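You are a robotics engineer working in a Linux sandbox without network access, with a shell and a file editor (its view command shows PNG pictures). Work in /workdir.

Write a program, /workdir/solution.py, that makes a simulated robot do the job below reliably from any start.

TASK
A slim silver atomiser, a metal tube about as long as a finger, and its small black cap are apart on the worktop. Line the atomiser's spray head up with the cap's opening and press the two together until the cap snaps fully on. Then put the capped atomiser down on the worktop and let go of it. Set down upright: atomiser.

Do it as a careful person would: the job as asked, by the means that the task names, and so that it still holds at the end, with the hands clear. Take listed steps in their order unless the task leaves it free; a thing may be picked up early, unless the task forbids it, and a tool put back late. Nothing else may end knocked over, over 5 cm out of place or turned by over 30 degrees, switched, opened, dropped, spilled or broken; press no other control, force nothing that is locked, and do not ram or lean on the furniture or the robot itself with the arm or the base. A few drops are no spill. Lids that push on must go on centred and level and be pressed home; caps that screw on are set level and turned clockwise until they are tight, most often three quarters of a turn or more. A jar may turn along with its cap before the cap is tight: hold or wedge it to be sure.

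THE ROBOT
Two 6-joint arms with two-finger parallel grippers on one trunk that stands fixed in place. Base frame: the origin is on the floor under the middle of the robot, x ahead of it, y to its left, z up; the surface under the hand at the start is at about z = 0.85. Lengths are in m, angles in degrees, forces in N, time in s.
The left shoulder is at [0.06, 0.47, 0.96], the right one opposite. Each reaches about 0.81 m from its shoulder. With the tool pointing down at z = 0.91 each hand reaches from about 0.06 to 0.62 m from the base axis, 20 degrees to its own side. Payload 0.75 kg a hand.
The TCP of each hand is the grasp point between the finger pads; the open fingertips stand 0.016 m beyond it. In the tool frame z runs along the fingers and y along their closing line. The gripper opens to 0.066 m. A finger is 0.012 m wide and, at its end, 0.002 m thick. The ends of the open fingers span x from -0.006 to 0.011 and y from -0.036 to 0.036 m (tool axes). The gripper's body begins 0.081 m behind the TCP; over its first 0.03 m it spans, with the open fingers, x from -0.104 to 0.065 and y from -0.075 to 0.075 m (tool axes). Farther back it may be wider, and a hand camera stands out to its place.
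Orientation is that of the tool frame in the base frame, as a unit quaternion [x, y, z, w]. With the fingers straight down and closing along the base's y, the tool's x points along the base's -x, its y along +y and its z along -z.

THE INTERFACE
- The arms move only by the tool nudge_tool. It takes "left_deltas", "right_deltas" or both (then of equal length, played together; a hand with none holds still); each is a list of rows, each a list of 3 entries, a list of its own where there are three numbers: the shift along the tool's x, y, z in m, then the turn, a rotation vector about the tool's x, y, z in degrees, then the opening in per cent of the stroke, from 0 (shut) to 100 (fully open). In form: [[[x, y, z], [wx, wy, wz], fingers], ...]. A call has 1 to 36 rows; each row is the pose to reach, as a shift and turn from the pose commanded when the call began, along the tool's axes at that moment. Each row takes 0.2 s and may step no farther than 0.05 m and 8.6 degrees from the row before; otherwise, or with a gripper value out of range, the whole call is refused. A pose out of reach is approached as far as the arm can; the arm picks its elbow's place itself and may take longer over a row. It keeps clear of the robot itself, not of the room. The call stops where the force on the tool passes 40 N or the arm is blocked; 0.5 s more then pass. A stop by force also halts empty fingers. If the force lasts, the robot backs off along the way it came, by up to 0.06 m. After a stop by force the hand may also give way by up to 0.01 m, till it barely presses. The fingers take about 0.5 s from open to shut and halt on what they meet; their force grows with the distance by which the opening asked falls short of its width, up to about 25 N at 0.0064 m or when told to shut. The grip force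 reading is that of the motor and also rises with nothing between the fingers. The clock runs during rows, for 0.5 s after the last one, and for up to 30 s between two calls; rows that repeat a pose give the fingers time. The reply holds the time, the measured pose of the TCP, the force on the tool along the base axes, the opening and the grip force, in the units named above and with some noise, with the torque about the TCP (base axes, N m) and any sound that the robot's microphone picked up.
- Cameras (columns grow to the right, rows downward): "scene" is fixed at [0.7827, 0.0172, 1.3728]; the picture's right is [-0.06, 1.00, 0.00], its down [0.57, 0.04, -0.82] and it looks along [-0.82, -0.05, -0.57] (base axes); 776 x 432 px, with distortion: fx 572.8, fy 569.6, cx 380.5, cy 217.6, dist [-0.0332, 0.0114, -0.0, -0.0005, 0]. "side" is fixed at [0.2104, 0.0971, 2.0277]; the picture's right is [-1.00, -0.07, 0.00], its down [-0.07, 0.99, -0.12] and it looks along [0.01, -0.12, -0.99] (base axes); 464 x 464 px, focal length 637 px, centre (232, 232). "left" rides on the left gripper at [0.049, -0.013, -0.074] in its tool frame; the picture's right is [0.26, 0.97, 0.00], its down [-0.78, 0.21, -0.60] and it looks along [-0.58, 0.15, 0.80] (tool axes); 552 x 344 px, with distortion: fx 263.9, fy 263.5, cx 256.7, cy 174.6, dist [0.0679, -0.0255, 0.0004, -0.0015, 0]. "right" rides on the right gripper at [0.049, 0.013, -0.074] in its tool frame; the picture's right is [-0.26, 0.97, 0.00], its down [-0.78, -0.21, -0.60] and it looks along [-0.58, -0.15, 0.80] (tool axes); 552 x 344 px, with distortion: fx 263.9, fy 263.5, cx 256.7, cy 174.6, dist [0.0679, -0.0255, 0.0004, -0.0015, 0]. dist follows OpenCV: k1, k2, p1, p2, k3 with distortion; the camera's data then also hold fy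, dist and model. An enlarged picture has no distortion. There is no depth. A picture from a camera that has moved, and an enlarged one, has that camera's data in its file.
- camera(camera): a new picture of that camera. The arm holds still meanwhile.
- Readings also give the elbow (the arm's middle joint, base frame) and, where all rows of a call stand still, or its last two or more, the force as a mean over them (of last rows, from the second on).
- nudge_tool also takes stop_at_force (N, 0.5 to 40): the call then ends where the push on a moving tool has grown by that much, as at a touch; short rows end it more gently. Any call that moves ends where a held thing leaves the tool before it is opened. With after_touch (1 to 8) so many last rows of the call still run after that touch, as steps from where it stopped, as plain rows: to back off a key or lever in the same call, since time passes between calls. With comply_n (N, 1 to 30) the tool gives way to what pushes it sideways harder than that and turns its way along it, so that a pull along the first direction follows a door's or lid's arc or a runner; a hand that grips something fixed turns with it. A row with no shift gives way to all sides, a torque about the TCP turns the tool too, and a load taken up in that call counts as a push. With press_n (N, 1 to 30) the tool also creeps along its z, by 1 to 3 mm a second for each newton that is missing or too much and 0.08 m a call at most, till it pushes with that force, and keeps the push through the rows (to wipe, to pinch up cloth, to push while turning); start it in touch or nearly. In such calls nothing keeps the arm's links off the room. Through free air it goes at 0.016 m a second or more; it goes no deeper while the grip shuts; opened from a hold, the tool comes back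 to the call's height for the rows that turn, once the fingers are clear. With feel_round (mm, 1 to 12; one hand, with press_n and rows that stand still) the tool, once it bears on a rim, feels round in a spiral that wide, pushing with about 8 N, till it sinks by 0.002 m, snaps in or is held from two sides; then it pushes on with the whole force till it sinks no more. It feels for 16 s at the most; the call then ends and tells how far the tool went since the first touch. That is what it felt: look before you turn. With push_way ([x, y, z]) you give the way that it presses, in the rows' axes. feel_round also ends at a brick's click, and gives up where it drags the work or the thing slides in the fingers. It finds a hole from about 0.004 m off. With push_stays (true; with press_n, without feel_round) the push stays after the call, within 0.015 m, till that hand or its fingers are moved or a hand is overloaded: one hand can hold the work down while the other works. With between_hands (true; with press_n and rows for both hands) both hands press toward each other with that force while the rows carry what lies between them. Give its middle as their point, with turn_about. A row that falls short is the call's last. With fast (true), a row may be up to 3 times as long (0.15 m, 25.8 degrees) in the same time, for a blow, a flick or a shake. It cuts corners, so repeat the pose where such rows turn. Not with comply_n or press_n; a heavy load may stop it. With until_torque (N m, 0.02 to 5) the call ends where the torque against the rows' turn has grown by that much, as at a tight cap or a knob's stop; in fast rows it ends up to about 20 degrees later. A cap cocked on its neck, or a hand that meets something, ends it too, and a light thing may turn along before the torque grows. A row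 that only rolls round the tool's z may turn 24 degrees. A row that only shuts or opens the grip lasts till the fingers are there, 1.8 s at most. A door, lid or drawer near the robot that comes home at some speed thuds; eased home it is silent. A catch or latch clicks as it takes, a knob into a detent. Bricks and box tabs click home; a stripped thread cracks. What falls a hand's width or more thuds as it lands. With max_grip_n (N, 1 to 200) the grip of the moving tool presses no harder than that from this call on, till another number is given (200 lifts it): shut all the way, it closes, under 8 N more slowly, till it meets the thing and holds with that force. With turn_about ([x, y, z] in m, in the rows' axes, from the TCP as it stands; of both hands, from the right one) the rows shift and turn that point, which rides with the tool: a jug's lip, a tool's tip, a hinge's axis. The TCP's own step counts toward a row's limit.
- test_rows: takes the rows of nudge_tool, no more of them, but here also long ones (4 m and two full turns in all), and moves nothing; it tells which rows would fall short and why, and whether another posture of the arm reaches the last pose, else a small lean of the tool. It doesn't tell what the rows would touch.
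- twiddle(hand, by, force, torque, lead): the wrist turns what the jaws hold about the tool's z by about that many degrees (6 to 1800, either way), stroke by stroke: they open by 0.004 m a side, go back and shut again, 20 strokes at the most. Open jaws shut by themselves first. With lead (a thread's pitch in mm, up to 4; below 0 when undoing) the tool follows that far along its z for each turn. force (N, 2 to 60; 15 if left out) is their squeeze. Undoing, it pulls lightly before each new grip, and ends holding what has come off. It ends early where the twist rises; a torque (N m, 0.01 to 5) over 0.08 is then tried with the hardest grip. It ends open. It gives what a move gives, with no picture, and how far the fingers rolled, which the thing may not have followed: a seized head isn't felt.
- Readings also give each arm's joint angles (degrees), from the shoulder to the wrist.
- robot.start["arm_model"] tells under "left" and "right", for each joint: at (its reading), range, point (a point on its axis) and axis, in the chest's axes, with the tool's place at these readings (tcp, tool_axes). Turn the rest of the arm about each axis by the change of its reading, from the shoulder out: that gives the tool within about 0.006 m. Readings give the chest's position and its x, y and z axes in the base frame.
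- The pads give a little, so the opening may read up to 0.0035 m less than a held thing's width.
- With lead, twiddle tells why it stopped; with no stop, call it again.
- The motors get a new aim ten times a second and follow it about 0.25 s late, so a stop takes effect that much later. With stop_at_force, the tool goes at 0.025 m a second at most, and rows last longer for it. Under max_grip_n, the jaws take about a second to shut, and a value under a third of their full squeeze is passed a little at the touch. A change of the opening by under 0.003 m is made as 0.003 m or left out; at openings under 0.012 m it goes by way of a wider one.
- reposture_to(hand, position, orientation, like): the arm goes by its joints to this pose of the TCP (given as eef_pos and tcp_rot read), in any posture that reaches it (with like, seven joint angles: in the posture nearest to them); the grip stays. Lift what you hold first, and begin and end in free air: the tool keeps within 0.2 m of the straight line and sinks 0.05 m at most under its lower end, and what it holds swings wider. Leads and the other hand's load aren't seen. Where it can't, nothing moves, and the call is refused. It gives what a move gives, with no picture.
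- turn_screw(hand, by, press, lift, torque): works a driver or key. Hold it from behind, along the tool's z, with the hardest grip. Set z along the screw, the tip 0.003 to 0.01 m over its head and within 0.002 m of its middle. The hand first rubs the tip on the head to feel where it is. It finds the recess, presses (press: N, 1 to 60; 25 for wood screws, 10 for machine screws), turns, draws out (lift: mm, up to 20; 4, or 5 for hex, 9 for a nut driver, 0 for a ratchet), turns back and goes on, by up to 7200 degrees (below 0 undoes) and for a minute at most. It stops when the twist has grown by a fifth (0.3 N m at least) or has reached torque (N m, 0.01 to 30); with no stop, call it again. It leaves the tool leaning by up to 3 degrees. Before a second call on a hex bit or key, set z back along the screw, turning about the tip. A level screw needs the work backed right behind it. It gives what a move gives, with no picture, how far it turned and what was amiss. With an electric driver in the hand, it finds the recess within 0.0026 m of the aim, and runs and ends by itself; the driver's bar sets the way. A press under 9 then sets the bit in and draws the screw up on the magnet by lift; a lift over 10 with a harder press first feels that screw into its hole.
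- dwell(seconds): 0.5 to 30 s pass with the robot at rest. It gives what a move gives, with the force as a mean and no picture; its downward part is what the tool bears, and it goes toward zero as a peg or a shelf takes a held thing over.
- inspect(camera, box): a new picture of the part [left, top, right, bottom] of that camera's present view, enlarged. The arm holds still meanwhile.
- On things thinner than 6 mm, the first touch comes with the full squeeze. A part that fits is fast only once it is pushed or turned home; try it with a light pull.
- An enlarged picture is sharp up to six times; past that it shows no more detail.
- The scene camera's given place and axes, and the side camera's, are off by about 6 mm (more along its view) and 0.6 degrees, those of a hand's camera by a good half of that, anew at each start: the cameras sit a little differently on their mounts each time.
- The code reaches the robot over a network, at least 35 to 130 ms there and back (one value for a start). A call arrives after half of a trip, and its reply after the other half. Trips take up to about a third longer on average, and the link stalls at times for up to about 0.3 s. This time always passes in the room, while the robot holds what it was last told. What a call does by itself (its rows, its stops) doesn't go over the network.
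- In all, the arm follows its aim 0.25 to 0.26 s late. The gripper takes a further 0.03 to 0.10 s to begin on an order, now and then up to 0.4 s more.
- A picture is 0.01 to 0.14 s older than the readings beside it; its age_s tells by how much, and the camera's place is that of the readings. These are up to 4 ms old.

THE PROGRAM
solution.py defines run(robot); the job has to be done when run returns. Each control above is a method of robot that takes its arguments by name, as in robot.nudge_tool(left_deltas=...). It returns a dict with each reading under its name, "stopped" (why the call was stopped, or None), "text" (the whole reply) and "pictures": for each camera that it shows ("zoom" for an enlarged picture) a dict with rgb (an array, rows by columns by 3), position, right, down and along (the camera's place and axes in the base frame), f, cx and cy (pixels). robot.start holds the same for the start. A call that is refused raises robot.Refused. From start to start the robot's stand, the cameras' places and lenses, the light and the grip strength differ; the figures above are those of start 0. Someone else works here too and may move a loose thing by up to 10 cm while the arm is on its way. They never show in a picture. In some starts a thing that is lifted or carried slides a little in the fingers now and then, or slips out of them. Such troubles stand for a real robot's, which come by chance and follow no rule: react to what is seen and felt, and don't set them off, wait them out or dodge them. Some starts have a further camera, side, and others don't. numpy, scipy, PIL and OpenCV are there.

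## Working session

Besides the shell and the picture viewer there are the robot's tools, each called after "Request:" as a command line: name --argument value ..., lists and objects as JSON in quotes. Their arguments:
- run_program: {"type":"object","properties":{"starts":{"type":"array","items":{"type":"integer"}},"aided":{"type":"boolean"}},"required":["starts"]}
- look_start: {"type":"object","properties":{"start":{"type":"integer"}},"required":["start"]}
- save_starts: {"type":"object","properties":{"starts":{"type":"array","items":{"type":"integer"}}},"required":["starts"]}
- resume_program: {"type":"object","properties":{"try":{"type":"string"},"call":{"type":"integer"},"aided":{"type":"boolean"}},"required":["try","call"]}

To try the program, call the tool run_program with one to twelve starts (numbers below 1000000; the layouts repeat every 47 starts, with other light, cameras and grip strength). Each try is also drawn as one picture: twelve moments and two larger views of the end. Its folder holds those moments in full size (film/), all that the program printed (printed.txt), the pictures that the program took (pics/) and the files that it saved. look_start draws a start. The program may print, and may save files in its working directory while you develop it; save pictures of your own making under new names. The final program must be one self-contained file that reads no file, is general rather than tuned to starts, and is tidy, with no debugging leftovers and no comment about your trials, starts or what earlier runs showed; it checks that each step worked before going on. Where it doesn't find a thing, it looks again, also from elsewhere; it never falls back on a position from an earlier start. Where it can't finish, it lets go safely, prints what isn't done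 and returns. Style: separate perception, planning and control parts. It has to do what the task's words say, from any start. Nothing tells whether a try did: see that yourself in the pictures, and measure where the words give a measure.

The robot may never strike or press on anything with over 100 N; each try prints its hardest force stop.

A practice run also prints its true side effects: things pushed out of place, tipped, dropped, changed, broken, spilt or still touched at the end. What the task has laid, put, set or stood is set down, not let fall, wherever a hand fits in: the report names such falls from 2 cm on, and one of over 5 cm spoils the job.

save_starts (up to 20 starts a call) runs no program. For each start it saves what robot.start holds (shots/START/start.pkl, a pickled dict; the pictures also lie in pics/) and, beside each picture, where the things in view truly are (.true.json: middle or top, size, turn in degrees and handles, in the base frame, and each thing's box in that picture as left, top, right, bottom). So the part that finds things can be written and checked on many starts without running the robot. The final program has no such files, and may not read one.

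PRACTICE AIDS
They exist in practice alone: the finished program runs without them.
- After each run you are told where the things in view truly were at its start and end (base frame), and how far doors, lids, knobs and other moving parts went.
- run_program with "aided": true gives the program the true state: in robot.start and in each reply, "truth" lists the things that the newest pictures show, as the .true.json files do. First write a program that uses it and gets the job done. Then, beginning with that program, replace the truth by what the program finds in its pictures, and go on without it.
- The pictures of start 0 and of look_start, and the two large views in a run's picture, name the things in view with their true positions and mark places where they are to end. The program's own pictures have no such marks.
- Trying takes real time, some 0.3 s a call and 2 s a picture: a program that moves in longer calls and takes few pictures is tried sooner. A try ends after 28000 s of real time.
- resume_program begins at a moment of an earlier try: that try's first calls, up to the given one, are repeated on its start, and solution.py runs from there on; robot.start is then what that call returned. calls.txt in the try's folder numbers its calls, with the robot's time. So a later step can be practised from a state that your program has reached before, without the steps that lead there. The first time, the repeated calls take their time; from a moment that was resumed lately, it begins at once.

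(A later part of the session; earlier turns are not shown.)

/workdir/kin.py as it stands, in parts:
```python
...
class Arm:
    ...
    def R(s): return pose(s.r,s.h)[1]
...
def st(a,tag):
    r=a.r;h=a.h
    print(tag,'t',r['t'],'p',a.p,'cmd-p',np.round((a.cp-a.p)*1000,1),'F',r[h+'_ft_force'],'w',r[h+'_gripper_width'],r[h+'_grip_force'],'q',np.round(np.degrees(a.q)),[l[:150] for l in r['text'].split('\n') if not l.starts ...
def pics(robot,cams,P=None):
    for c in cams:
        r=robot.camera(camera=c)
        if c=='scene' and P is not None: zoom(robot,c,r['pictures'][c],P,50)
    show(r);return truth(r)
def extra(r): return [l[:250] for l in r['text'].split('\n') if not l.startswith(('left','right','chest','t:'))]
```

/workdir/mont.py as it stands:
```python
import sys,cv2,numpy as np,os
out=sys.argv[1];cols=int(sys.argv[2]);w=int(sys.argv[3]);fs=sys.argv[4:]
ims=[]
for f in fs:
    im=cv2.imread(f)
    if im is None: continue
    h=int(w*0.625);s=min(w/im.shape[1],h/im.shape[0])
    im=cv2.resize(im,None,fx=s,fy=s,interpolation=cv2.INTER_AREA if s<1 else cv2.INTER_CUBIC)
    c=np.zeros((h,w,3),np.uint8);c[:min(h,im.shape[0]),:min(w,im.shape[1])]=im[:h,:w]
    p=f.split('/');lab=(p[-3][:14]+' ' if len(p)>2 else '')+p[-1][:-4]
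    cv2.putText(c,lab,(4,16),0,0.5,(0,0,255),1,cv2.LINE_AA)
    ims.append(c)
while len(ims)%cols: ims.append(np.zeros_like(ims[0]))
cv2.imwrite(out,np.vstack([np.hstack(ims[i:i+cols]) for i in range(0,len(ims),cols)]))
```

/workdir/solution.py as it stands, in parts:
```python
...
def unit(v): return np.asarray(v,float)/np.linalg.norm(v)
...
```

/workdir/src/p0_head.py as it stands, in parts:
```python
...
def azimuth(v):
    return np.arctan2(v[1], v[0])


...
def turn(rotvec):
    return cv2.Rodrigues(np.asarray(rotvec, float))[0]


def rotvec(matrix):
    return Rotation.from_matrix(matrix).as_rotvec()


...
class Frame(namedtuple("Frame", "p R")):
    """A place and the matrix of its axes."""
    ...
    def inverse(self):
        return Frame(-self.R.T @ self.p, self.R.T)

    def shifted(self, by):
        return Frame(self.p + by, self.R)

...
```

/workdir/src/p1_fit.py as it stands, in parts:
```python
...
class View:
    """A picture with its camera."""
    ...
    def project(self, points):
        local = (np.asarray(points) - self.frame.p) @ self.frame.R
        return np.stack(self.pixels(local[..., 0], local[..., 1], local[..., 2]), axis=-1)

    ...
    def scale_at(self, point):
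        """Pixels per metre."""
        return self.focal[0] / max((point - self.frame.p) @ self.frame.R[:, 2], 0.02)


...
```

View /workdir/m.png

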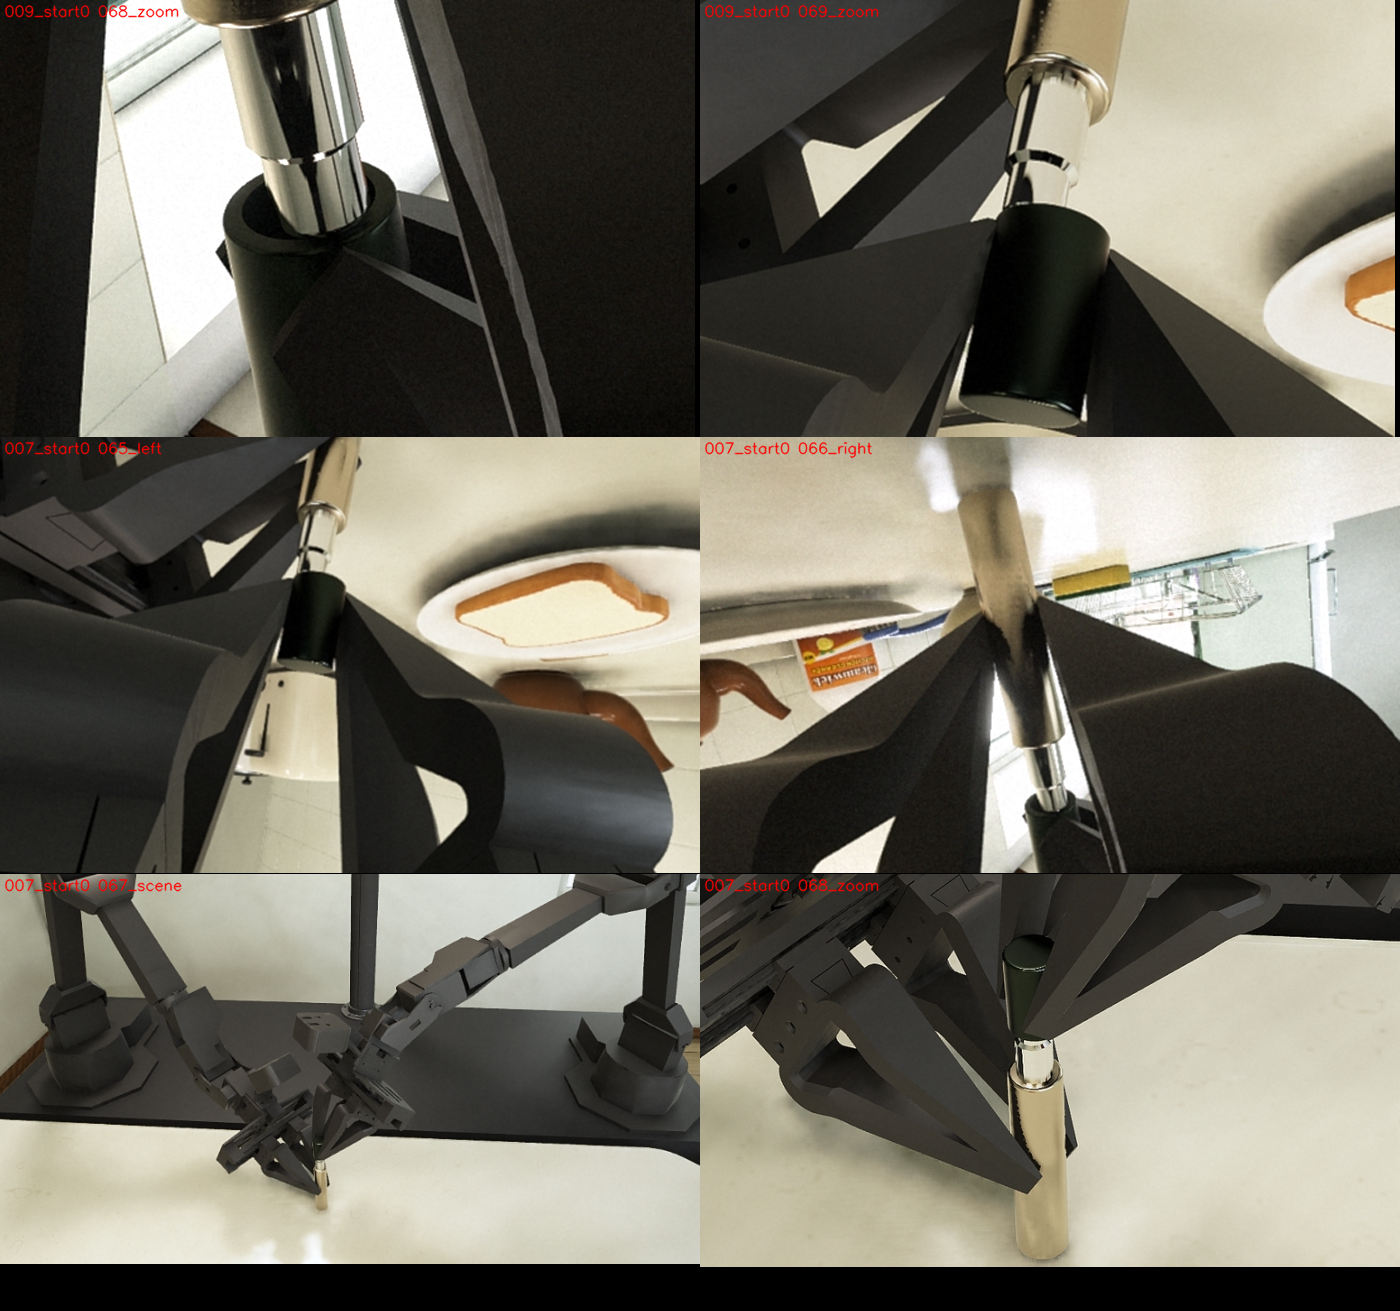

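```bash
cd /workdir; cat > probe.py <<'EOF'
def run(robot):
    L=Arm(robot,'left');R=Arm(robot,'right');L.g=0;R.g=0
    # command as left by the earlier calls
    L.cp=L.p+np.array([-0.8,-0.5,11.4])/1000
    way=L.cR.T@np.array([0,0,-1.])
    r=robot.nudge_tool(left_deltas=[[[0,0,0],[0,0,0],0]]*10,press_n=15,feel_round=5,push_way=list(way));L.r=r;st(L,'feel');print(extra(r))
    robot.inspect(camera='right',box=[210,230,360,344])
    robot.inspect(camera='left',box=[170,30,330,190])
    pics(robot,['scene'],np.array([0.346,-0.033,0.92]))
    r=robot.nudge_tool(left_deltas=[[[0,0,0],[0,0,0],0]]*25,press_n=25,push_way=list(way));L.r=r;st(L,'press');print(extra(r))
    robot.inspect(camera='right',box=[210,230,360,344])
    robot.inspect(camera='left',box=[170,30,330,190])
    pics(robot,['scene'],np.array([0.346,-0.033,0.92]))
EOF
cat kin.py probe.py > solution.py
```

```text
(no output)
```

Request:
resume_program --try "007_start0" --call 55 --aided true

```text
start 0: the program ran to its end; ended at 84 s after 10 calls; force stops 0; side effects: atomiser is still touched; picture: runs/010_start0/film.png
truly, at the start (base frame, m): atomiser middle [0.317, -0.1, 0.858], turned -90.0 degrees; worktop top [0.58, -0.22, 0.85], turned -90.0 degrees; atomiser cap middle [0.35, 0.03, 0.862], turned -90.0 degrees; cereal bowl middle [0.56, 0.17, 0.884], turned -90.0 degrees; kitchen scale tare button middle [0.504, -0.305, 0.869], slid to -0.0 (shut 0.0, open 0.002); slice of bread middle [0.579, -0.03, 0.863]; side plate middle [0.58, -0.03, 0.86], turned -90.0 degrees; sponge middle [0.53, 0.33, 0.866]; kitchen scale middle [0.59, -0.25, 0.859], turned -90.0 degrees
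truly, at the end (base frame, m): atomiser middle [0.349, -0.038, 0.893], turned 136.0 degrees; worktop top [0.58, -0.22, 0.85], turned -90.0 degrees; atomiser cap middle [0.348, -0.04, 0.929], turned -87.0 degrees; slice of bread middle [0.579, -0.03, 0.863]; side plate middle [0.58, -0.03, 0.86], turned -90.0 degrees; top right drawer middle [0.442, -0.218, 0.689], slid to 0.0 (shut 0.0, open 0.4); cereal bowl middle [0.56, 0.17, 0.884], turned -90.0 degrees; kitchen scale tare button middle [0.504, -0.305, 0.869], slid to -0.0 (shut 0.0, open 0.002); kitchen scale middle [0.59, -0.25, 0.859], turned -90.0 degrees; tea bag middle [0.722, -0.05, 0.854], turned -84.0 degrees; dish brush middle [0.685, 0.19, 0.87], turned -87.0 degrees; sponge middle [0.53, 0.33, 0.866]; tumbler middle [0.515, -0.44, 0.896], turned -90.0 degrees
truly, parts that move: kitchen scale tare button slides from 0 (shut) to 2 (open) mm: -0 at the start, -0 to -0 on the way, -0 at the end; top right drawer slides from 0 (shut) to 400 (open) mm: 0 at the start, 0 to 0 on the way, 0 at the end
feel t 77.8 p [ 0.3414 -0.0274  0.9341] cmd-p [ 3.2 -1.2 31.9] F [0.8, -4.7, 2.2] w 0.0145 24.3 q [ 62.  22.  94. -11.  22.  16.] ['the left tool went since the first touch: [-0.0058, 0.0034, -0.0205]', 'stopped in row 10 (left hand): it sank and bears again, or is held from two sides; the commanded pose is now the measured one']
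['the left tool went since the first touch: [-0.0058, 0.0034, -0.0205]', 'stopped in row 10 (left hand): it sank and bears again, or is held from two sides; the commanded pose is now the measured one']
   truth [('atomiser', [0.344, -0.032, 0.893], 138.0, 3), ('atomiser cap', [0.342, -0.033, 0.929], -86.0, 6)]
press t 83.5 p [ 0.3522 -0.0395  0.9217] cmd-p [-7.6 10.9 44.3] F [-7.8, 16.6, 32.6] w 0.0139 24.7 q [ 62.  25.  96. -20.  12.  25.] ['heard: snap']
['heard: snap']
   truth [('atomiser', [0.349, -0.038, 0.893], 136.0, 4), ('atomiser cap', [0.348, -0.04, 0.929], -87.0, 4)]
```

```bash
cd /workdir; ls runs/010_start0/pics | grep png | tr '\n' ' '; P=runs/010_start0/pics; python3 mont.py m.png 3 520 $(ls $P/*zoom.png | tail -6)
```

```text
067_left.png 070_zoom.png 071_zoom.png 072_scene.png 073_zoom.png 076_zoom.png 077_zoom.png 078_scene.png 079_zoom.png 
```

View /workdir/m.png

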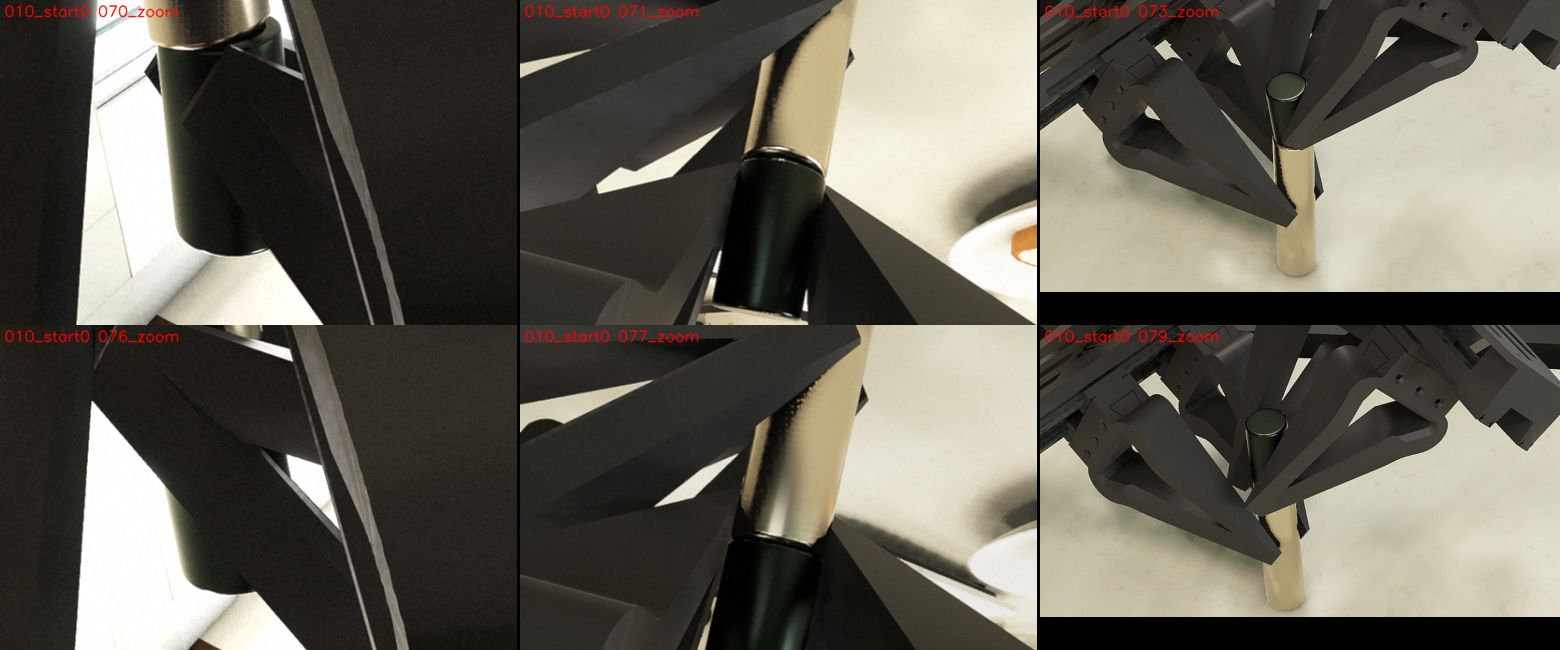

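```bash
cd /workdir; python3 - <<'EOF'
import pickle,numpy as np
for s in (0,1,2):
    d=pickle.load(open(f'shots/{s}/start.pkl','rb'))
    if s==0:
        print([k for k in d]); 
        for h in ('left','right'):
            m=d['arm_model'][h]
            for k in m: print(h,k,np.round(m[k],3).tolist() if not isinstance(m[k],str) else m[k])
    print(d['chest position'],d['chest axes'],d['left_eef_pos'],d['right_eef_pos'],list(d['pictures']))
print({k:(v if k!='rgb' else v.shape) for k,v in d['pictures']['left'].items()})
EOF
cat runs/010_start0/calls.txt | tail -12
```

```text
['stopped', 'text', 't', 'left_eef_pos', 'left_tcp_rot', 'left_ft_force', 'left_wrist_torque', 'left_gripper_width', 'left_grip_force', 'left_joint angles', 'left_elbow', 'right_eef_pos', 'right_tcp_rot', 'right_ft_force', 'right_wrist_torque', 'right_gripper_width', 'right_grip_force', 'right_joint angles', 'right_elbow', 'chest position', 'chest axes', 'pictures', 'arm_model']
left at [60.37, 16.04, 0.0, 66.79, 0.03, 97.94, 60.27]
left range [[-175.0, 175.0], [-104.0, 70.0], [0.0, 0.0], [2.0, 178.0], [-175.0, 175.0], [-105.0, 126.0], [-175.0, 175.0]]
left point [[0.06, 0.47, -0.048], [0.06, 0.47, 0.0], [0.06, 0.47, 0.0], [0.129, 0.348, 0.272], [0.227, 0.176, 0.297], [0.276, 0.09, 0.309], [0.276, 0.091, 0.205]]
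left axis [[0.0, 0.0, -1.0], [0.869, 0.494, 0.0], [0.0, 0.0, 0.0], [0.869, 0.494, 0.0], [-0.49, 0.862, -0.125], [0.869, 0.494, -0.0], [0.007, -0.012, 1.0]]
54 63.4 s nudge_tool
55 63.5 s camera
56 77.8 s nudge_tool
57 77.8 s inspect
58 77.9 s inspect
59 77.9 s camera
60 78.0 s inspect
61 83.5 s nudge_tool
62 83.6 s inspect
63 83.7 s inspect
64 83.7 s camera
65 83.8 s inspectTraceback (most recent call last):
  File "<stdin>", line 8, in <module>
    return _wrapfunc(a, 'round', decimals=decimals, out=out)
    return _wrapit(obj, method, *args, **kwds)
    result = getattr(arr, method)(*args, **kwds)
numpy._core._exceptions._UFuncOutputCastingError: Cannot cast ufunc 'multiply' output from dtype('float64') to dtype('bool') with casting rule 'same_kind'
```

```bash
cd /workdir; python3 - <<'EOF'
import pickle,numpy as np
for s in (0,1,2):
    d=pickle.load(open(f'shots/{s}/start.pkl','rb'))
    if s==0:
        for h in ('left','right'):
            m=d['arm_model'][h]
            for k in m:
                if k not in ('point','range'): print(h,k,m[k])
    print(d['chest position'],d['chest axes'],d['left_eef_pos'],d['right_eef_pos'],list(d['pictures']))
print({k:(v if k!='rgb' else v.shape) for k,v in d['pictures']['left'].items()})
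EOF
```

```text
left at [60.37, 16.04, 0.0, 66.79, 0.03, 97.94, 60.27]
left axis [[0.0, 0.0, -1.0], [0.8692, 0.4944, 0.0], [0.0, 0.0, 0.0], [0.8692, 0.4944, 0.0], [-0.4905, 0.8624, -0.1248], [0.8693, 0.4944, -0.0004], [0.007, -0.0115, 0.9999]]
left slides [False, False, False, False, False, False, False]
left tcp [0.2751, 0.0918, 0.1096]
left tool_axes [[-1.0, 0.001, 0.0062], [0.001, 0.9999, 0.0115], [-0.0062, 0.0115, -0.9999]]
right at [59.73, 9.34, 0.0, 71.32, -0.02, 99.97, 59.58]
right axis [[0.0, 0.0, 1.0], [-0.8636, 0.5041, 0.0], [0.0, 0.0, 0.0], [-0.8636, 0.5041, 0.0], [0.4974, 0.8522, 0.1622], [-0.8636, 0.5042, -0.0003], [-0.0053, -0.0097, -0.9999]]
right slides [False, False, False, False, False, False, False]
right tcp [0.2624, -0.1235, 0.1353]
right tool_axes [[-1.0, -0.0016, 0.0045], [-0.0017, 1.0, -0.0097], [-0.0045, -0.0097, -0.9999]]
[-0.0001, 0.0001, 0.9602] [[1.0, 0.0, 0.0], [0.0, 1.0, 0.0], [0.0, 0.0, 1.0]] [0.2753, 0.0919, 1.0696] [0.2624, -0.1236, 1.0954] ['scene', 'right', 'left', 'side']
[-0.0, -0.0, 0.96] [[1.0, 0.0, 0.0], [0.0, 1.0, 0.0], [0.0, 0.0, 1.0]] [0.3628, 0.2076, 1.0265] [0.3378, -0.1047, 1.0255] ['scene', 'right', 'left', 'side']
[-0.0, -0.0, 0.9601] [[1.0, 0.0, 0.0], [0.0, 1.0, 0.0], [0.0, 0.0, 1.0]] [0.2946, 0.1971, 1.1303] [0.347, -0.0692, 1.0242] ['scene', 'right', 'left', 'side']
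{'position': array([0.2462, 0.1831, 1.2049]), 'right': array([-0.2557,  0.9667,  0.0118]), 'down': array([0.7797, 0.199 , 0.5937]), 'along': array([ 0.5715,  0.161 , -0.8046]), 'f': 263.9, 'cx': 256.7, 'cy': 174.6, 'fy': 263.5, 'dist': array([ 0.0679, -0.0255,  0.0004, -0.0015,  0.    ]), 'model': 'radial', 'age_s': 0.027, 'rgb': (344, 552, 3)}
```

```bash
cd /workdir; cat > src/p3_plan.py <<'EOF'


# ======================================================================================= planning

class Kinematics:
    """One arm's chain of six joints."""

    JOINTS = [0, 1, 3, 4, 5, 6]

    def __init__(self, start, side):
        model = start["arm_model"][side]
        chest = Frame(np.array(start["chest position"], float), np.array(start["chest axes"], float).T)
        self.zero = np.radians(model["at"])[self.JOINTS]
        self.limits = np.radians(model["range"])[self.JOINTS].T
        self.points = np.array(model["point"])[self.JOINTS] @ chest.R.T + chest.p
        self.axes = unit(np.array(model["axis"])[self.JOINTS] @ chest.R.T)
        self.tool = chest @ Frame(np.array(model["tcp"]), Rotation.from_matrix(np.transpose(model["tool_axes"])).as_matrix())
        self.shoulder = self.points[1]

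    def chain(self, joints):
        """The tool's frame and its Jacobian."""
        link, points, axes = Frame(np.zeros(3), np.eye(3)), [], []
        for point, axis, angle in zip(self.points, self.axes, joints - self.zero):
            points.append(link.p + link.R @ point)
            axes.append(link.R @ axis)
            rotation = turn(axis * angle)
            link = link @ Frame(point - rotation @ point, rotation)
        tool = link @ self.tool
        return tool, np.vstack([np.cross(axes, tool.p - np.array(points)).T, np.transpose(axes)])

    def pose(self, joints):
        return self.chain(joints)[0]

    def approach(self, frame, joints, rounds=40):
        """The joint angles, found from the given ones, that come nearest to the frame, and the distance left."""
        weights = np.array([1, 1, 1, 0.2, 0.2, 0.2])
        for _ in range(rounds):
            tool, jacobian = self.chain(joints)
            error = weights * np.r_[frame.p - tool.p, rotvec(frame.R @ tool.R.T)]
            if error @ error < 1e-11:
                break
            jacobian = weights[:, None] * jacobian
            damping = (1e-6 + 0.05 * error @ error) * np.eye(6)
            joints = np.clip(joints + np.linalg.solve(jacobian.T @ jacobian + damping, jacobian.T @ error), *self.limits)
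        return joints, np.linalg.norm(error)


def hand_axes(toward, pitch, roll=0.0):
    """The tool's axes with the fingers leaning by pitch from straight down, toward that azimuth.

    Without roll the hand's camera is on the lower side.
    """
    return Rotation.from_euler("ZYZ", [toward, np.pi - pitch, roll]).as_matrix()
EOF
cat > src/p4_ctrl.py <<'EOF'


# ======================================================================================== control

class Link:
    """The robot with its latest readings."""

    def __init__(self, robot):
        self.robot = robot
        self.reading = robot.start

    def call(self, control, **arguments):
        reply = getattr(self.robot, control)(**arguments)
        if "left_eef_pos" in reply:
            self.reading = reply
        return reply


class Arm:
    """Moves one hand along joint paths, aiming ahead by what the soft joints lose to friction."""

    FRICTION = np.radians([0.2, 0.9, 0.5, 0.4, 0.45, 0.2])
    STIFFNESS = np.array([200.0, 216.0, 380.0, 40.0, 165.0, 20.0])

    def __init__(self, link, side):
        self.link, self.side = link, side
        self.kinematics = Kinematics(link.robot.start, side)
        self.aim = self.frame
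        self.opening = 100.0
        self.lead = np.array([-self.FRICTION, self.FRICTION])

    def read(self, name):
        return np.array(self.link.reading[f"{self.side}_{name}"], float)

    @property
    def frame(self):
        return Frame(self.read("eef_pos"), Rotation.from_quat(self.read("tcp_rot")).as_matrix())

    @property
    def joints(self):
        return self.kinematics.approach(self.frame, np.radians(self.read("joint angles"))[Kinematics.JOINTS])[0]

    def send(self, aims, **options):
        """Play the frames as rows. Returns the last reply."""
        for first in range(0, len(aims), 36):
            batch = aims[first:first + 36]
            steps = [self.aim.inverse() @ aim for aim in batch]
            rows = [[step.p.tolist(), np.degrees(rotvec(step.R)).tolist(), self.opening] for step in steps]
            reply = self.link.call("nudge_tool", **{f"{self.side}_deltas": rows}, **options)
            self.aim = batch[-1]
            if reply["stopped"]:
                break
        return reply

    def rows_through(self, aims, stride):
        """Frames through the joint aims, close enough together to be rows."""
        frames, joints = [self.aim], self.kinematics.approach(self.aim, self.joints)[0]
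        for aim in aims:
            for count in range(1, 200):
                more = [self.kinematics.pose(joints + (aim - joints) * k / count) for k in range(1, count + 1)]
                pairs = zip(frames[-1:] + more, more)
                if all(np.linalg.norm(b.p - a.p) < stride and np.linalg.norm(rotvec(a.R.T @ b.R)) < 8 * DEG for a, b in pairs):
                    break
            frames, joints = frames + more, aim
        return frames[1:]

    def follow(self, path, stride=0.03, free=True):
        """Go along a joint path. In free air, learn from where the joints come to rest."""
        way, last, aims = np.zeros(6), self.joints, []
        for joints in path:
            way, last = np.clip(way + (joints - last) / (0.06 * DEG), -1, 1), joints
            aims.append(joints + self.lead.mean(axis=0) + way * np.diff(self.lead, axis=0)[0] / 2)
        rows = self.rows_through(aims, stride)
        reply = self.send(rows + rows[-1:])
        if free and not reply["stopped"]:
            lag = aims[-1] - self.joints
            for joint in np.flatnonzero(np.abs(way) == 1):
                end = int(way[joint] > 0)
                change = lag[joint] - self.lead[end, joint]
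                self.lead[end, joint] += 0.7 * change
                self.lead[1 - end, joint] += 0.2 * change
        return reply

    def line_to(self, target, step=0.02):
        start, joints, path = self.frame, self.joints, []
        twist = rotvec(target.R @ start.R.T)
        count = int(max(1, np.ceil(np.linalg.norm(target.p - start.p) / step), np.ceil(np.linalg.norm(twist) / (6 * DEG))))
        for share in np.arange(1, count + 1) / count:
            joints = self.kinematics.approach(Frame(start.p + share * (target.p - start.p), turn(share * twist) @ start.R), joints)[0]
            path.append(joints)
        return path

    def move(self, target, within=None, step=0.02, free=True):
        """Go straight to the target; with a tolerance, correct till the readings are that near."""
        for _ in range(6 if within else 1):
            self.follow(self.line_to(target, step), free=free)
            if within and np.linalg.norm(self.frame.p - target.p) < within:
                break

    def set_opening(self, opening, rows=3):
        self.opening = float(opening)
        return self.send([self.aim] * rows)
EOF
cat > harness.py <<'EOF'


# ---- development harness
import pickle, time
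np.set_printoptions(precision=4, suppress=True, linewidth=200)
LOG = []
_call = Link.call
def _logged(self, control, **arguments):
    reply = _call(self, control, **arguments)
    entry = {k: v for k, v in reply.items() if k != 'pictures'}
    entry['control'] = control; entry['tag'] = TAG[0]; entry['args'] = {k: v for k, v in arguments.items() if 'deltas' not in k}
    entry['pictures'] = {c: {k: v for k, v in p.items() if k != 'rgb'} for c, p in reply.get('pictures', {}).items()}
    for c, p in reply.get('pictures', {}).items():
        entry['file'] = f'v{len(LOG):03d}.png'; cv2.imwrite(entry['file'], p['rgb'][..., ::-1])
    entry['reading'] = {k: v for k, v in self.reading.items() if k not in ('pictures', 'text', 'truth', 'arm_model')}
    LOG.append(entry)
    return reply
Link.call = _logged
TAG = ['']
_send = Arm.send
def _send_logged(self, aims, **o):
    q0 = self.joints
    r = _send(self, aims, **o)
    q = self.joints
    LOG[-1]['ctl'] = dict(side=self.side, q0=q0, q=q, qc=self.kinematics.approach(self.aim, q)[0], lead=self.lead.copy(), n=len(aims),
                          tau=self.kinematics.chain(q)[1].T @ np.r_[self.read('ft_force'), self.read('wrist_torque')])
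    return r
Arm.send = _send_logged
def save_log():
    pickle.dump(LOG, open('log.pkl', 'wb'))
def truth(r): return {t['name']: t for t in r['truth']}
def extra(r): return [l[:110] for l in r['text'].split('\n') if not l.startswith(('left', 'right', 'chest', 't:'))]
def st(a, tag):
    r = a.link.reading
    print(tag, 't', r['t'], 'p', a.frame.p, 'F', a.read('ft_force'), 'w', a.read('gripper_width'), a.read('grip_force'), 'q', np.round(np.degrees(a.joints)), extra(r))
def show(r):
    T = truth(r); print('   truth', [(T[n]['centre'], T[n]['yaw'], T[n]['tilt']) for n in ('atomiser', 'atomiser cap') if n in T]); return T
EOF
cat > probe.py <<'EOF'
def look(link,cam,tag,pts=(),size=0.05):
    TAG[0]=tag
    r=link.call('camera',camera=cam);v=View(r['pictures'][cam])
    for P in pts:
        u=v.project(P);h=max(v.scale_at(P)*size/2,v.size[1]/12);w=h*v.size[0]/v.size[1]
        h=min(h,v.size[1]/2-1);w=min(w,v.size[0]/2-1)
        u=np.clip(u,[w,h],v.size-[w,h])
        link.call('inspect',camera=cam,box=[int(u[0]-w),int(u[1]-h),int(u[0]+w),int(u[1]+h)])
    return r
def go(robot):
    link=Link(robot);L=Arm(link,'left');R=Arm(link,'right')
    T=truth(robot.start);A=np.array(T['atomiser']['centre']);C=np.array(T['atomiser cap']['centre'])
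    L.move(Frame(np.array([0.33,0.27,1.03]),hand_axes(-40*DEG,20*DEG)))
    Rg=hand_axes(0,30*DEG,np.pi)
    q=R.joints;q[5]-=np.pi
    q,e=R.kinematics.approach(Frame(A+[0.0,0,0.12],Rg),q)
    R.follow([q])
    R.move(Frame(A-Rg[:,2]*0.05,Rg))
    T=show(look(link,'right','tube_hover',[A],0.11));A=np.array(T['atomiser']['centre'])
    G=A+[0.003,0,0]-Rg[:,2]*0.010
    R.opening=70.;R.move(Frame(G+[0,0,0.012],Rg),within=0.001);st(R,'over')
    look(link,'right','tube_near')
    R.move(Frame(G+[0,0,-0.010],Rg),step=0.005,free=False);st(R,'touch')
    R.move(R.frame.shifted(0.001*UP),free=False);st(R,'eased')
    look(link,'right','tube_touch')
    R.set_opening(0);st(R,'shut')
    show(look(link,'right','tube_shut'))
    R.move(R.frame.shifted(0.05*UP));st(R,'lift')
    show(look(link,'right','tube_lift'))
    Rs=hand_axes(55*DEG,60*DEG);S=np.array([A[0]+0.02,A[1]+0.05,0.905])
    q,e=R.kinematics.approach(Frame(S,Rs),np.radians([35,15,100,0,20,0]))
    R.follow([q]);R.move(Frame(S,Rs),within=0.001);st(R,'upright')
    T=show(look(link,'right','tube_up',[S+[0,0,0.04]],0.04))
    R.move(Frame(S+[0,0,-0.025],Rs),step=0.005,free=False);st(R,'touch')
    R.move(R.frame,free=False);st(R,'eased')
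    T=show(look(link,'right','tube_stand',[S+[0,0,0.025]],0.04))
    A=np.array(T['atomiser']['centre']);C=np.array(T['atomiser cap']['centre'])
    look(link,'scene','tube_stand',[A],0.1)
    Rc=hand_axes(-55*DEG,40*DEG);G=C+[0,0,0.006]-Rc[:,2]*0.007
    L.move(Frame(G-Rc[:,2]*0.06,Rc));T=show(look(link,'left','cap_hover',[C],0.06))
    C=np.array(T['atomiser cap']['centre']);G=C+[0,0,0.006]-Rc[:,2]*0.007
    L.opening=70.;L.move(Frame(G,Rc),within=0.001,step=0.01);st(L,'at cap');look(link,'left','cap_near')
    L.set_opening(0);st(L,'shut');show(look(link,'left','cap_shut'))
    L.move(L.frame.shifted(0.11*UP));st(L,'lift')
    T=show(look(link,'left','cap_lift',[L.frame.p],0.05))
    for i,gap in enumerate((0.015,0.008,0.003)):
        A=np.array(T['atomiser']['centre']);C=np.array(T['atomiser cap']['centre'])
        P=L.frame.p+A+[0,0,0.043+0.0125+gap]-C
        L.move(Frame(P,Rc),within=0.0005);st(L,'above')
        head=L.frame.p+Rc[:,2]*0.007+[0,0,-0.025]
        T=show(look(link,'left',f'align{i}',[head],0.065))
        look(link,'right',f'align{i}',[R.frame.p+Rs[:,2]*0.008+[0,0,0.045]],0.04)
    look(link,'scene','align2',[A+[0,0,0.02]],0.1)
    TAG[0]='insert'
    P0=L.frame
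    for d in (0.008,0.016,0.026):
        L.move(P0.shifted(-d*UP),step=0.003,free=False);st(L,'down %d'%(d*1000));print('  off',np.round((L.frame.p-P0.p)*1000,1))
        if P0.p[2]-L.frame.p[2]<d-0.003: break
    show(look(link,'left','insert',[L.frame.p+Rc[:,2]*0.007+[0,0,-0.015]],0.065))
def run(robot):
    try: go(robot)
    finally: save_log()
EOF
cat src/p*.py harness.py probe.py > solution.py
```

```text
(no output)
```

Request:
run_program --starts '[1]' --aided true

```text
start 1: the program ran to its end; ended at 68 s after 80 calls; force stops 0; side effects: atomiser is still touched; atomiser/cap is still touched; picture: runs/011_start1/film.png
truly, at the start (base frame, m): atomiser middle [0.417, -0.05, 0.858], turned -90.0 degrees; worktop top [0.68, -0.17, 0.85], turned -90.0 degrees; atomiser cap middle [0.45, 0.08, 0.862], turned -90.0 degrees; cereal bowl middle [0.66, 0.22, 0.884], turned -90.0 degrees; kitchen scale tare button middle [0.604, -0.255, 0.869], slid to -0.0 (shut 0.0, open 0.002); sponge middle [0.63, 0.38, 0.866]; top left drawer middle [0.542, 0.278, 0.689], slid to 0.0 (shut 0.0, open 0.4); top right drawer middle [0.542, -0.168, 0.689], slid to 0.0 (shut 0.0, open 0.4); slice of bread middle [0.679, 0.02, 0.863]; kitchen scale middle [0.69, -0.2, 0.859], turned -90.0 degrees; side plate middle [0.68, 0.02, 0.86], turned -90.0 degrees; tumbler middle [0.615, -0.39, 0.896], turned -90.0 degrees; dish brush middle [0.785, 0.24, 0.87], turned -87.0 degrees
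truly, at the end (base frame, m): atomiser middle [0.448, 0.007, 0.893], turned 152.0 degrees; worktop top [0.68, -0.17, 0.85], turned -90.0 degrees; atomiser cap middle [0.448, 0.005, 0.937], turned -77.0 degrees; slice of bread middle [0.679, 0.02, 0.863]; side plate middle [0.68, 0.02, 0.86], turned -90.0 degrees; top right drawer middle [0.542, -0.168, 0.689], slid to 0.0 (shut 0.0, open 0.4); kitchen scale tare button middle [0.604, -0.255, 0.869], slid to -0.0 (shut 0.0, open 0.002); cereal bowl middle [0.66, 0.22, 0.884], turned -90.0 degrees; kitchen scale middle [0.69, -0.2, 0.859], turned -90.0 degrees; top left drawer middle [0.542, 0.278, 0.689], slid to 0.0 (shut 0.0, open 0.4); tea bag middle [0.822, 0.0, 0.854], turned -84.0 degrees; dish brush middle [0.785, 0.24, 0.87], turned -87.0 degrees; sponge middle [0.63, 0.38, 0.866]; tumbler middle [0.615, -0.39, 0.896], turned -90.0 degrees
truly, parts that move: kitchen scale tare button slides from 0 (shut) to 2 (open) mm: -0 at the start, -0 to -0 on the way, -0 at the end; top left drawer slides from 0 (shut) to 400 (open) mm: 0 at the start, 0 to 0 on the way, 0 at the end; top right drawer slides from 0 (shut) to 400 (open) mm: 0 at the start, 0 to 0 on the way, 0 at the end; middle right drawer slides from 0 (shut) to 400 (open) mm: 0 at the start, 0 to 0 on the way, 0 at the end
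 52. -103.] []
shut t 15.3 p [ 0.4159 -0.0505  0.8669] F [ 5.   9.2 -0.5] w 0.0143 32.0 q [  59.   35.   81.  -34.   52. -103.] []
   truth [([0.417, -0.053, 0.858], -91.0, 90), ([0.45, 0.08, 0.862], -90.0, 0)]
lift t 16.8 p [ 0.4173 -0.0515  0.9089] F [-0.7 -2.1 -9.3] w 0.0143 32.2 q [  59.   32.   77.  -31.   59. -107.] []
   truth [([0.418, -0.054, 0.9], -91.0, 90), ([0.45, 0.08, 0.862], -90.0, 0)]
upright t 27.4 p [ 0.4375 -0.0001  0.9052] F [ 7.2 12.1 -3.9] w 0.0143 31.8 q [ 50.  29. 100. -30. -10.  26.] []
   truth [([0.446, 0.004, 0.904], 152.0, 1), ([0.45, 0.08, 0.862], -90.0, 0)]
touch t 29.5 p [0.4391 0.0039 0.8942] F [-1.2 -1.7 13.7] w 0.0143 31.9 q [ 50.  31. 100. -22. -14.  18.] []
eased t 30.7 p [0.4393 0.004  0.8945] F [ 3.4  4.3 -1.3] w 0.0143 31.6 q [ 50.  31. 100. -20. -14.  17.] []
   truth [([0.448, 0.009, 0.893], 152.0, 1), ([0.45, 0.08, 0.862], -90.0, 0)]
   truth [([0.448, 0.009, 0.893], 152.0, 1), ([0.45, 0.08, 0.862], -90.0, 0)]
at cap t 41.0 p [0.449  0.083  0.8775] F [-7.9  7.4 17.1] w 0.0458 0.0 q [ 42.  25. 102.  32.  16. -40.] []
shut t 42.4 p [0.4379 0.0747 0.877 ] F [-6.2  0.3 21.2] w 0.0143 32.2 q [ 43.  25. 102.  33.  17. -41.] []
   truth [([0.446, 0.009, 0.893], 152.0, 1), ([0.437, 0.073, 0.873], -79.0, 6)]
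lift t 44.7 p [0.4382 0.074  0.9739] F [ 0.7  0.  -9.8] w 0.0141 31.8 q [ 43.  17.  93.  17.  34. -24.] []
   truth [([0.447, 0.009, 0.893], 152.0, 1), ([0.441, 0.075, 0.967], -79.0, 6)]
above t 50.7 p [0.4441 0.008  0.9702] F [ 9.  -8.7 -1.6] w 0.0141 31.9 q [ 49.  26.  80.   7.  35. -10.] []
   truth [([0.447, 0.008, 0.893], 152.0, 3), ([0.449, 0.011, 0.963], -77.0, 4)]
above t 57.4 p [0.4416 0.0067 0.9648] F [-1.1  2.8  1.6] w 0.0141 32.1 q [ 49.  26.  81.   6.  33. -10.] []
   truth [([0.447, 0.008, 0.893], 153.0, 3), ([0.446, 0.01, 0.958], -77.0, 4)]
above t 63.5 p [0.4439 0.0036 0.9624] F [-4.2  6.9 -5.3] w 0.0141 31.8 q [ 49.  27.  80.   6.  33. -10.] []
   truth [([0.446, 0.009, 0.893], 153.0, 3), ([0.448, 0.006, 0.956], -77.0, 4)]
down 8 t 65.4 p [0.4414 0.0038 0.9479] F [ 1.2 -2.1  7.7] w 0.0141 32.2 q [ 49.  28.  81.   8.  33. -12.] []
  off [ -2.5   0.2 -14.5]
down 16 t 66.3 p [0.4427 0.0041 0.9451] F [ 2.4 -1.2  9.2] w 0.0141 32.1 q [ 49.  28.  82.   7.  31. -11.] []
  off [ -1.2   0.5 -17.3]
down 26 t 67.7 p [0.4439 0.0021 0.9435] F [ 5.3 -5.6 15.5] w 0.0143 31.9 q [ 49.  28.  82.   7.  29. -11.] []
  off [  0.   -1.5 -18.9]
   truth [([0.448, 0.007, 0.893], 152.0, 3), ([0.448, 0.005, 0.937], -77.0, 3)]
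```

```bash
cd /workdir; cat > lg.py <<'EOF'
import pickle,sys,numpy as np
np.set_printoptions(precision=2,suppress=True,linewidth=220,floatmode='fixed',sign=' ')
L=pickle.load(open(sys.argv[1]+'/log.pkl','rb'))
a,b=int(sys.argv[2]),int(sys.argv[3])
for i,e in list(enumerate(L))[a:b]:
    c=e.get('ctl')
    if c: print(i,c['side'][0],'dq',np.degrees(c['q']-c['q0']),'lag',np.degrees(c['qc']-c['q']),'tau',c['tau'])
    else: print(i,e['control'],e['tag'],e.get('file'))
EOF
python3 lg.py runs/011_start1 0 80 | cut -c1-170; R=runs/011_start1; ls $R | tr '\n' ' '
```

```text
0 l dq [ -5.24 -25.20  30.17   1.65 -25.77 -45.34] lag [-0.24 -0.87  0.38  0.46 -0.13 -0.58] tau [ 0.48 -0.12 -4.69  0.25 -2.60 -0.02]
1 r dq [   5.97    8.10    1.81  -27.81  -24.90 -166.46] lag [-0.01  0.73  0.30 -0.15 -0.18 -0.27] tau [-0.21 -3.44 -3.21 -0.66 -0.84  0.08]
2 r dq [  2.29   1.62  12.16  -4.33 -10.85  10.30] lag [ 0.10  0.70  0.33  0.15 -0.16  0.12] tau [-0.05 -2.79 -2.57 -0.74 -0.48 -0.06]
3 camera tube_hover v003.png
4 inspect tube_hover v004.png
5 r dq [-2.38  3.70 -2.07  0.52 -2.52 -1.26] lag [-0.15  0.85 -0.68  0.09 -0.19 -0.19] tau [-1.09  0.95  5.00  0.73  3.52  0.07]
6 camera tube_near v006.png
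7 r dq [ 0.27  1.06  1.06 -2.19 -2.08  2.28] lag [-0.08  1.79  0.30  0.41 -0.71  0.06] tau [ 2.52 -9.36 -5.70 -0.80 -0.05  0.03]
8 r dq [-0.03  0.02 -0.14  0.15  0.40 -0.37] lag [-0.00 -1.03 -0.49  0.13  0.24  0.06] tau [ 0.66  2.54  1.05  0.42 -0.38  0.00]
9 camera tube_touch v009.png
10 r dq [-0.11 -0.07  0.04  0.07 -0.19  0.13] lag [ 0.11 -0.96 -0.54  0.06  0.43 -0.07] tau [ 1.01 -0.37 -2.69 -0.36 -1.58 -0.04]
11 camera tube_shut v011.png
12 r dq [-0.13 -2.72 -4.01  2.75  6.66 -4.65] lag [ 0.10 -2.07 -0.12  0.23  0.09 -0.35] tau [-0.30  4.82  3.34  0.70  0.32  0.01]
13 camera tube_lift v013.png
14 r dq [ -9.30  -3.83  23.39   1.12 -68.76 134.08] lag [ 0.24 -1.37  0.09  2.83  0.00 -2.42] tau [ 0.62  4.00 -1.57  0.09  0.03  0.06]
15 r dq [ 0.40  0.02  0.01  4.58  0.13 -3.44] lag [ 0.21  0.99 -0.68  0.08  0.43  0.07] tau [-0.48 -2.65 -0.40  0.00 -0.32 -0.03]
16 r dq [ 0.03  0.17 -0.03 -2.37  0.53 -0.15] lag [ 0.16  1.06 -0.88  0.47 -0.00 -0.44] tau [-1.91 -2.00  2.24 -0.02  0.66 -0.04]
17 r dq [ 0.15  0.21 -0.22  2.27 -0.14 -0.84] lag [-0.01  0.97 -0.87 -1.12 -0.37  1.12] tau [-1.00 -1.85  2.73 -0.07  1.05 -0.04]
18 r dq [ 0.02  0.00 -0.22 -1.75 -0.16  2.48] lag [-0.06 -1.06 -0.70 -0.15 -0.39 -0.04] tau [-0.02  4.07  3.63 -0.07  1.50  0.04]
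19 r dq [-0.01 -0.01 -0.01  0.82 -0.08 -1.05] lag [-0.19 -1.11  0.22 -1.05 -0.37  0.71] tau [-0.12  2.97 -2.13  0.01 -0.51 -0.07]
20 r dq [-0.36 -0.02 -0.01 -3.79  0.04  2.58] lag [ 0.05 -0.84  0.33  2.07 -0.24 -1.91] tau [ 1.03  1.88 -2.14  0.06 -0.41  0.03]
21 camera tube_up v021.png
22 inspect tube_up v022.png
23 r dq [ 0.08  2.15  0.13  8.00 -3.83 -7.88] lag [ 0.27  1.88  0.82  1.60  0.14 -1.22] tau [-0.13 -7.78 -4.49  0.08 -1.68 -0.09]
24 r dq [ 0.09  0.00  0.04  1.50 -0.09 -1.44] lag [-0.01 -0.20 -0.24 -1.00 -0.07  0.88] tau [ 0.05  0.34 -1.16  0.02 -0.34 -0.01]
25 camera tube_stand v025.png
26 inspect tube_stand v026.png
27 camera tube_stand v027.png
28 inspect tube_stand v028.png
29 l dq [  5.09  31.56  -7.32  26.04 -40.42 -32.97] lag [ 0.21  0.83 -0.63  0.31 -0.38 -0.27] tau [ 0.33 -0.16  3.93 -0.28  2.18 -0.05]
30 camera cap_hover v030.png
31 inspect cap_hover v031.png
32 l dq [ 1.28  9.97 -6.98  2.53 -3.42 -2.26] lag [ 0.24  1.54 -0.59  1.40 -0.94 -0.99] tau [ 0.00 -3.51  3.09 -0.29  2.25 -0.14]
33 l dq [-0.07  0.13  0.06  1.57 -0.38 -1.23] lag [ 0.28  1.88 -0.12  0.57 -0.99 -0.22] tau [ 0.33 -6.60  1.74 -0.14  2.26 -0.12]
34 l dq [ 0.23  0.19 -0.40 -2.06 -0.04  1.84] lag [ 0.12  2.08 -0.23  1.24 -1.11 -1.12] tau [-0.15 -7.61  2.67 -0.05  3.02 -0.00]
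35 l dq [-0.17  0.11 -0.01  1.57 -0.09 -0.98] lag [-0.18  2.23  0.75  1.01 -1.15 -0.93] tau [ 0.28 -8.41 -3.47  0.24  0.19 -0.07]
36 l dq [ 0.05 -0.04  0.28  0.53 -0.62 -0.37] lag [ 0.17  2.45  0.71  0.31 -0.60 -0.76] tau [ -1.07 -11.41  -5.48   0.39  -0.31   0.04]
37 l dq [-0.03 -0.03 -0.00 -0.20  0.27  0.92] lag [ 0.06  2.69  0.76  0.42  0.61 -1.62] tau [ 0.12 -8.67 -2.91  0.44 -0.29  0.18]
38 camera cap_near v038.png
39 l dq [ 1.16 -0.07 -0.06  0.73  1.07 -1.11] lag [-1.10  2.75  0.82 -0.30 -0.46 -0.50] tau [  2.61 -10.62  -5.64   0.85  -0.19   0.16]
40 camera cap_shut v040.png
41 l dq [ -0.04  -8.03  -8.74 -15.77  16.82  16.49] lag [ 0.02 -1.85 -0.36  0.26  0.36 -0.31] tau [-0.39  5.02  3.48 -0.27  0.64  0.05]
42 camera cap_lift v042.png
43 inspect cap_lift v043.png
44 l dq [  5.51  10.75 -13.11 -10.36   1.69  13.91] lag [ 0.67  0.64 -0.34  0.68 -0.36 -0.35] tau [-1.56  0.41  6.66 -0.49  4.00 -0.02]
45 l dq [ 1.17 -1.02 -0.09  0.21 -0.80  0.53] lag [-0.14 -2.39  0.93  1.10 -0.87 -0.68] tau [-0.59  2.15 -2.44 -0.17 -1.87 -0.11]
46 l dq [-0.73 -0.55 -0.02  0.84  0.34 -0.98] lag [-0.16 -2.29  1.06  0.36 -0.61 -0.00] tau [ 0.23  1.76 -3.36  0.14 -2.79  0.01]
47 l dq [-0.02 -0.07  0.17 -0.14 -0.46  0.09] lag [ 0.16 -2.28  1.02 -0.09 -0.72  0.18] tau [-1.34  1.32 -4.28 -0.10 -2.86  0.01]
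48 l dq [ 0.11 -0.02  0.05 -0.65  0.11  0.46] lag [ 0.11 -1.26  0.42  0.16 -0.05  0.17] tau [-0.88  0.79 -2.55 -0.01 -2.04  0.08]
49 camera align0 v049.png
50 inspect align0 v050.png
51 camera align0 v051.png
52 inspect align0 v052.png
53 l dq [ 0.56  1.15  0.70 -0.97 -1.26  1.69] lag [-0.04  0.38  0.71  0.88 -0.48 -0.87] tau [-0.33 -3.64 -3.12 -0.05 -0.89 -0.04]
54 l dq [-0.17 -1.27 -0.16  0.61  0.67 -0.47] lag [-0.18 -1.74 -0.49  0.76 -0.40 -0.76] tau [ 0.31  4.81  2.94 -0.07  0.55 -0.02]
55 l dq [ 0.07  0.58  0.02  0.58 -0.90 -0.87] lag [-0.12  0.78 -0.61  0.28 -0.15 -0.25] tau [ 0.12 -0.98  1.98 -0.06  1.74 -0.03]
56 l dq [-0.06  0.28 -0.13 -0.15  0.19 -0.01] lag [-0.17  0.56 -0.59  0.30  0.12 -0.23] tau [ 0.68  1.03  5.09  0.01  2.88 -0.00]
57 l dq [-0.04 -0.65  0.20 -0.10  0.03  0.20] lag [-0.03 -1.50 -0.47  0.19  0.31 -0.18] tau [-0.44  1.40 -3.89  0.03 -2.63  0.01]
58 l dq [ 0.02  0.03  0.32 -0.39  0.01  0.20] lag [ 0.01  1.14 -1.13  0.44  0.49 -0.26] tau [-0.61 -1.24 -0.25 -0.03 -0.06  0.06]
59 camera align1 v059.png
60 inspect align1 v060.png
61 camera align1 v061.png
62 inspect align1 v062.png
63 l dq [-0.03  0.85 -0.11  0.23 -0.89 -0.15] lag [-0.05  1.01 -1.02  0.48  0.23 -0.35] tau [-0.20 -1.55  0.22 -0.13  0.74 -0.08]
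64 l dq [ 0.03 -0.01 -0.09 -0.05  0.57  0.16] lag [-0.04 -0.22 -0.88  0.62  0.26 -0.58] tau [-0.13  2.89  4.89 -0.06  2.22  0.05]
65 l dq [ 0.02  0.02  0.47  0.13 -0.33 -0.15] lag [-0.11  0.08 -0.19  0.60  0.19 -0.60] tau [ 0.25  0.61  2.25  0.04  1.06  0.04]
66 l dq [-0.00  0.00 -0.80 -0.04  0.39 -0.03] lag [-0.15 -0.31 -0.64  0.65  0.07 -0.63] tau [-0.31  0.27 -0.11  0.04  0.09  0.07]
67 l dq [ 0.06  0.03  0.78 -0.21 -0.38  0.26] lag [-0.20 -0.35  0.27  0.88  0.20 -0.94] tau [ 0.14 -2.30 -4.33  0.05 -2.00 -0.07]
68 l dq [-0.03 -0.05 -1.11 -0.19  0.55  0.04] lag [-0.23 -0.99 -0.13  1.27 -0.27 -1.20] tau [-0.71  2.90  3.82 -0.17  1.59  0.04]
69 camera align2 v069.png
70 inspect align2 v070.png
71 camera align2 v071.png
72 inspect align2 v072.png
73 camera align2 v073.png
74 inspect align2 v074.png
75 l dq [-0.11  0.92  0.98  1.73 -0.87 -2.01] lag [ 0.00  0.56  0.36 -0.38 -0.32  0.65] tau [ 0.31 -4.24 -3.32  0.11 -0.88 -0.05]
76 l dq [ 0.08  0.10  0.61 -0.87 -1.26  0.97] lag [ 0.03  0.98  0.51  0.20 -0.33  0.01] tau [-0.61 -5.14 -3.96  0.12 -1.11  0.07]
77 l dq [ 0.08  0.13  0.63  0.13 -1.93 -0.11] lag [-0.11  1.53  0.77  0.39  0.05 -0.25] tau [-0.30 -8.97 -7.80  0.17 -2.63  0.02]
78 camera insert v078.png
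79 inspect insert v079.png
calls.txt film film.png log.pkl pics printed.txt solution.py v003.png v004.png v006.png v009.png v011.png v013.png v021.png v022.png v025.png v026.png v027.png v028.png v030.png v031.png v038.png v040.png v042.png v043.png v049.png v050.png v051.png v052.png v059.png v060.png v061.png v062.png v069.png v070.png v071.png v072.png v073.png v074.png v078.png v079.png 
```

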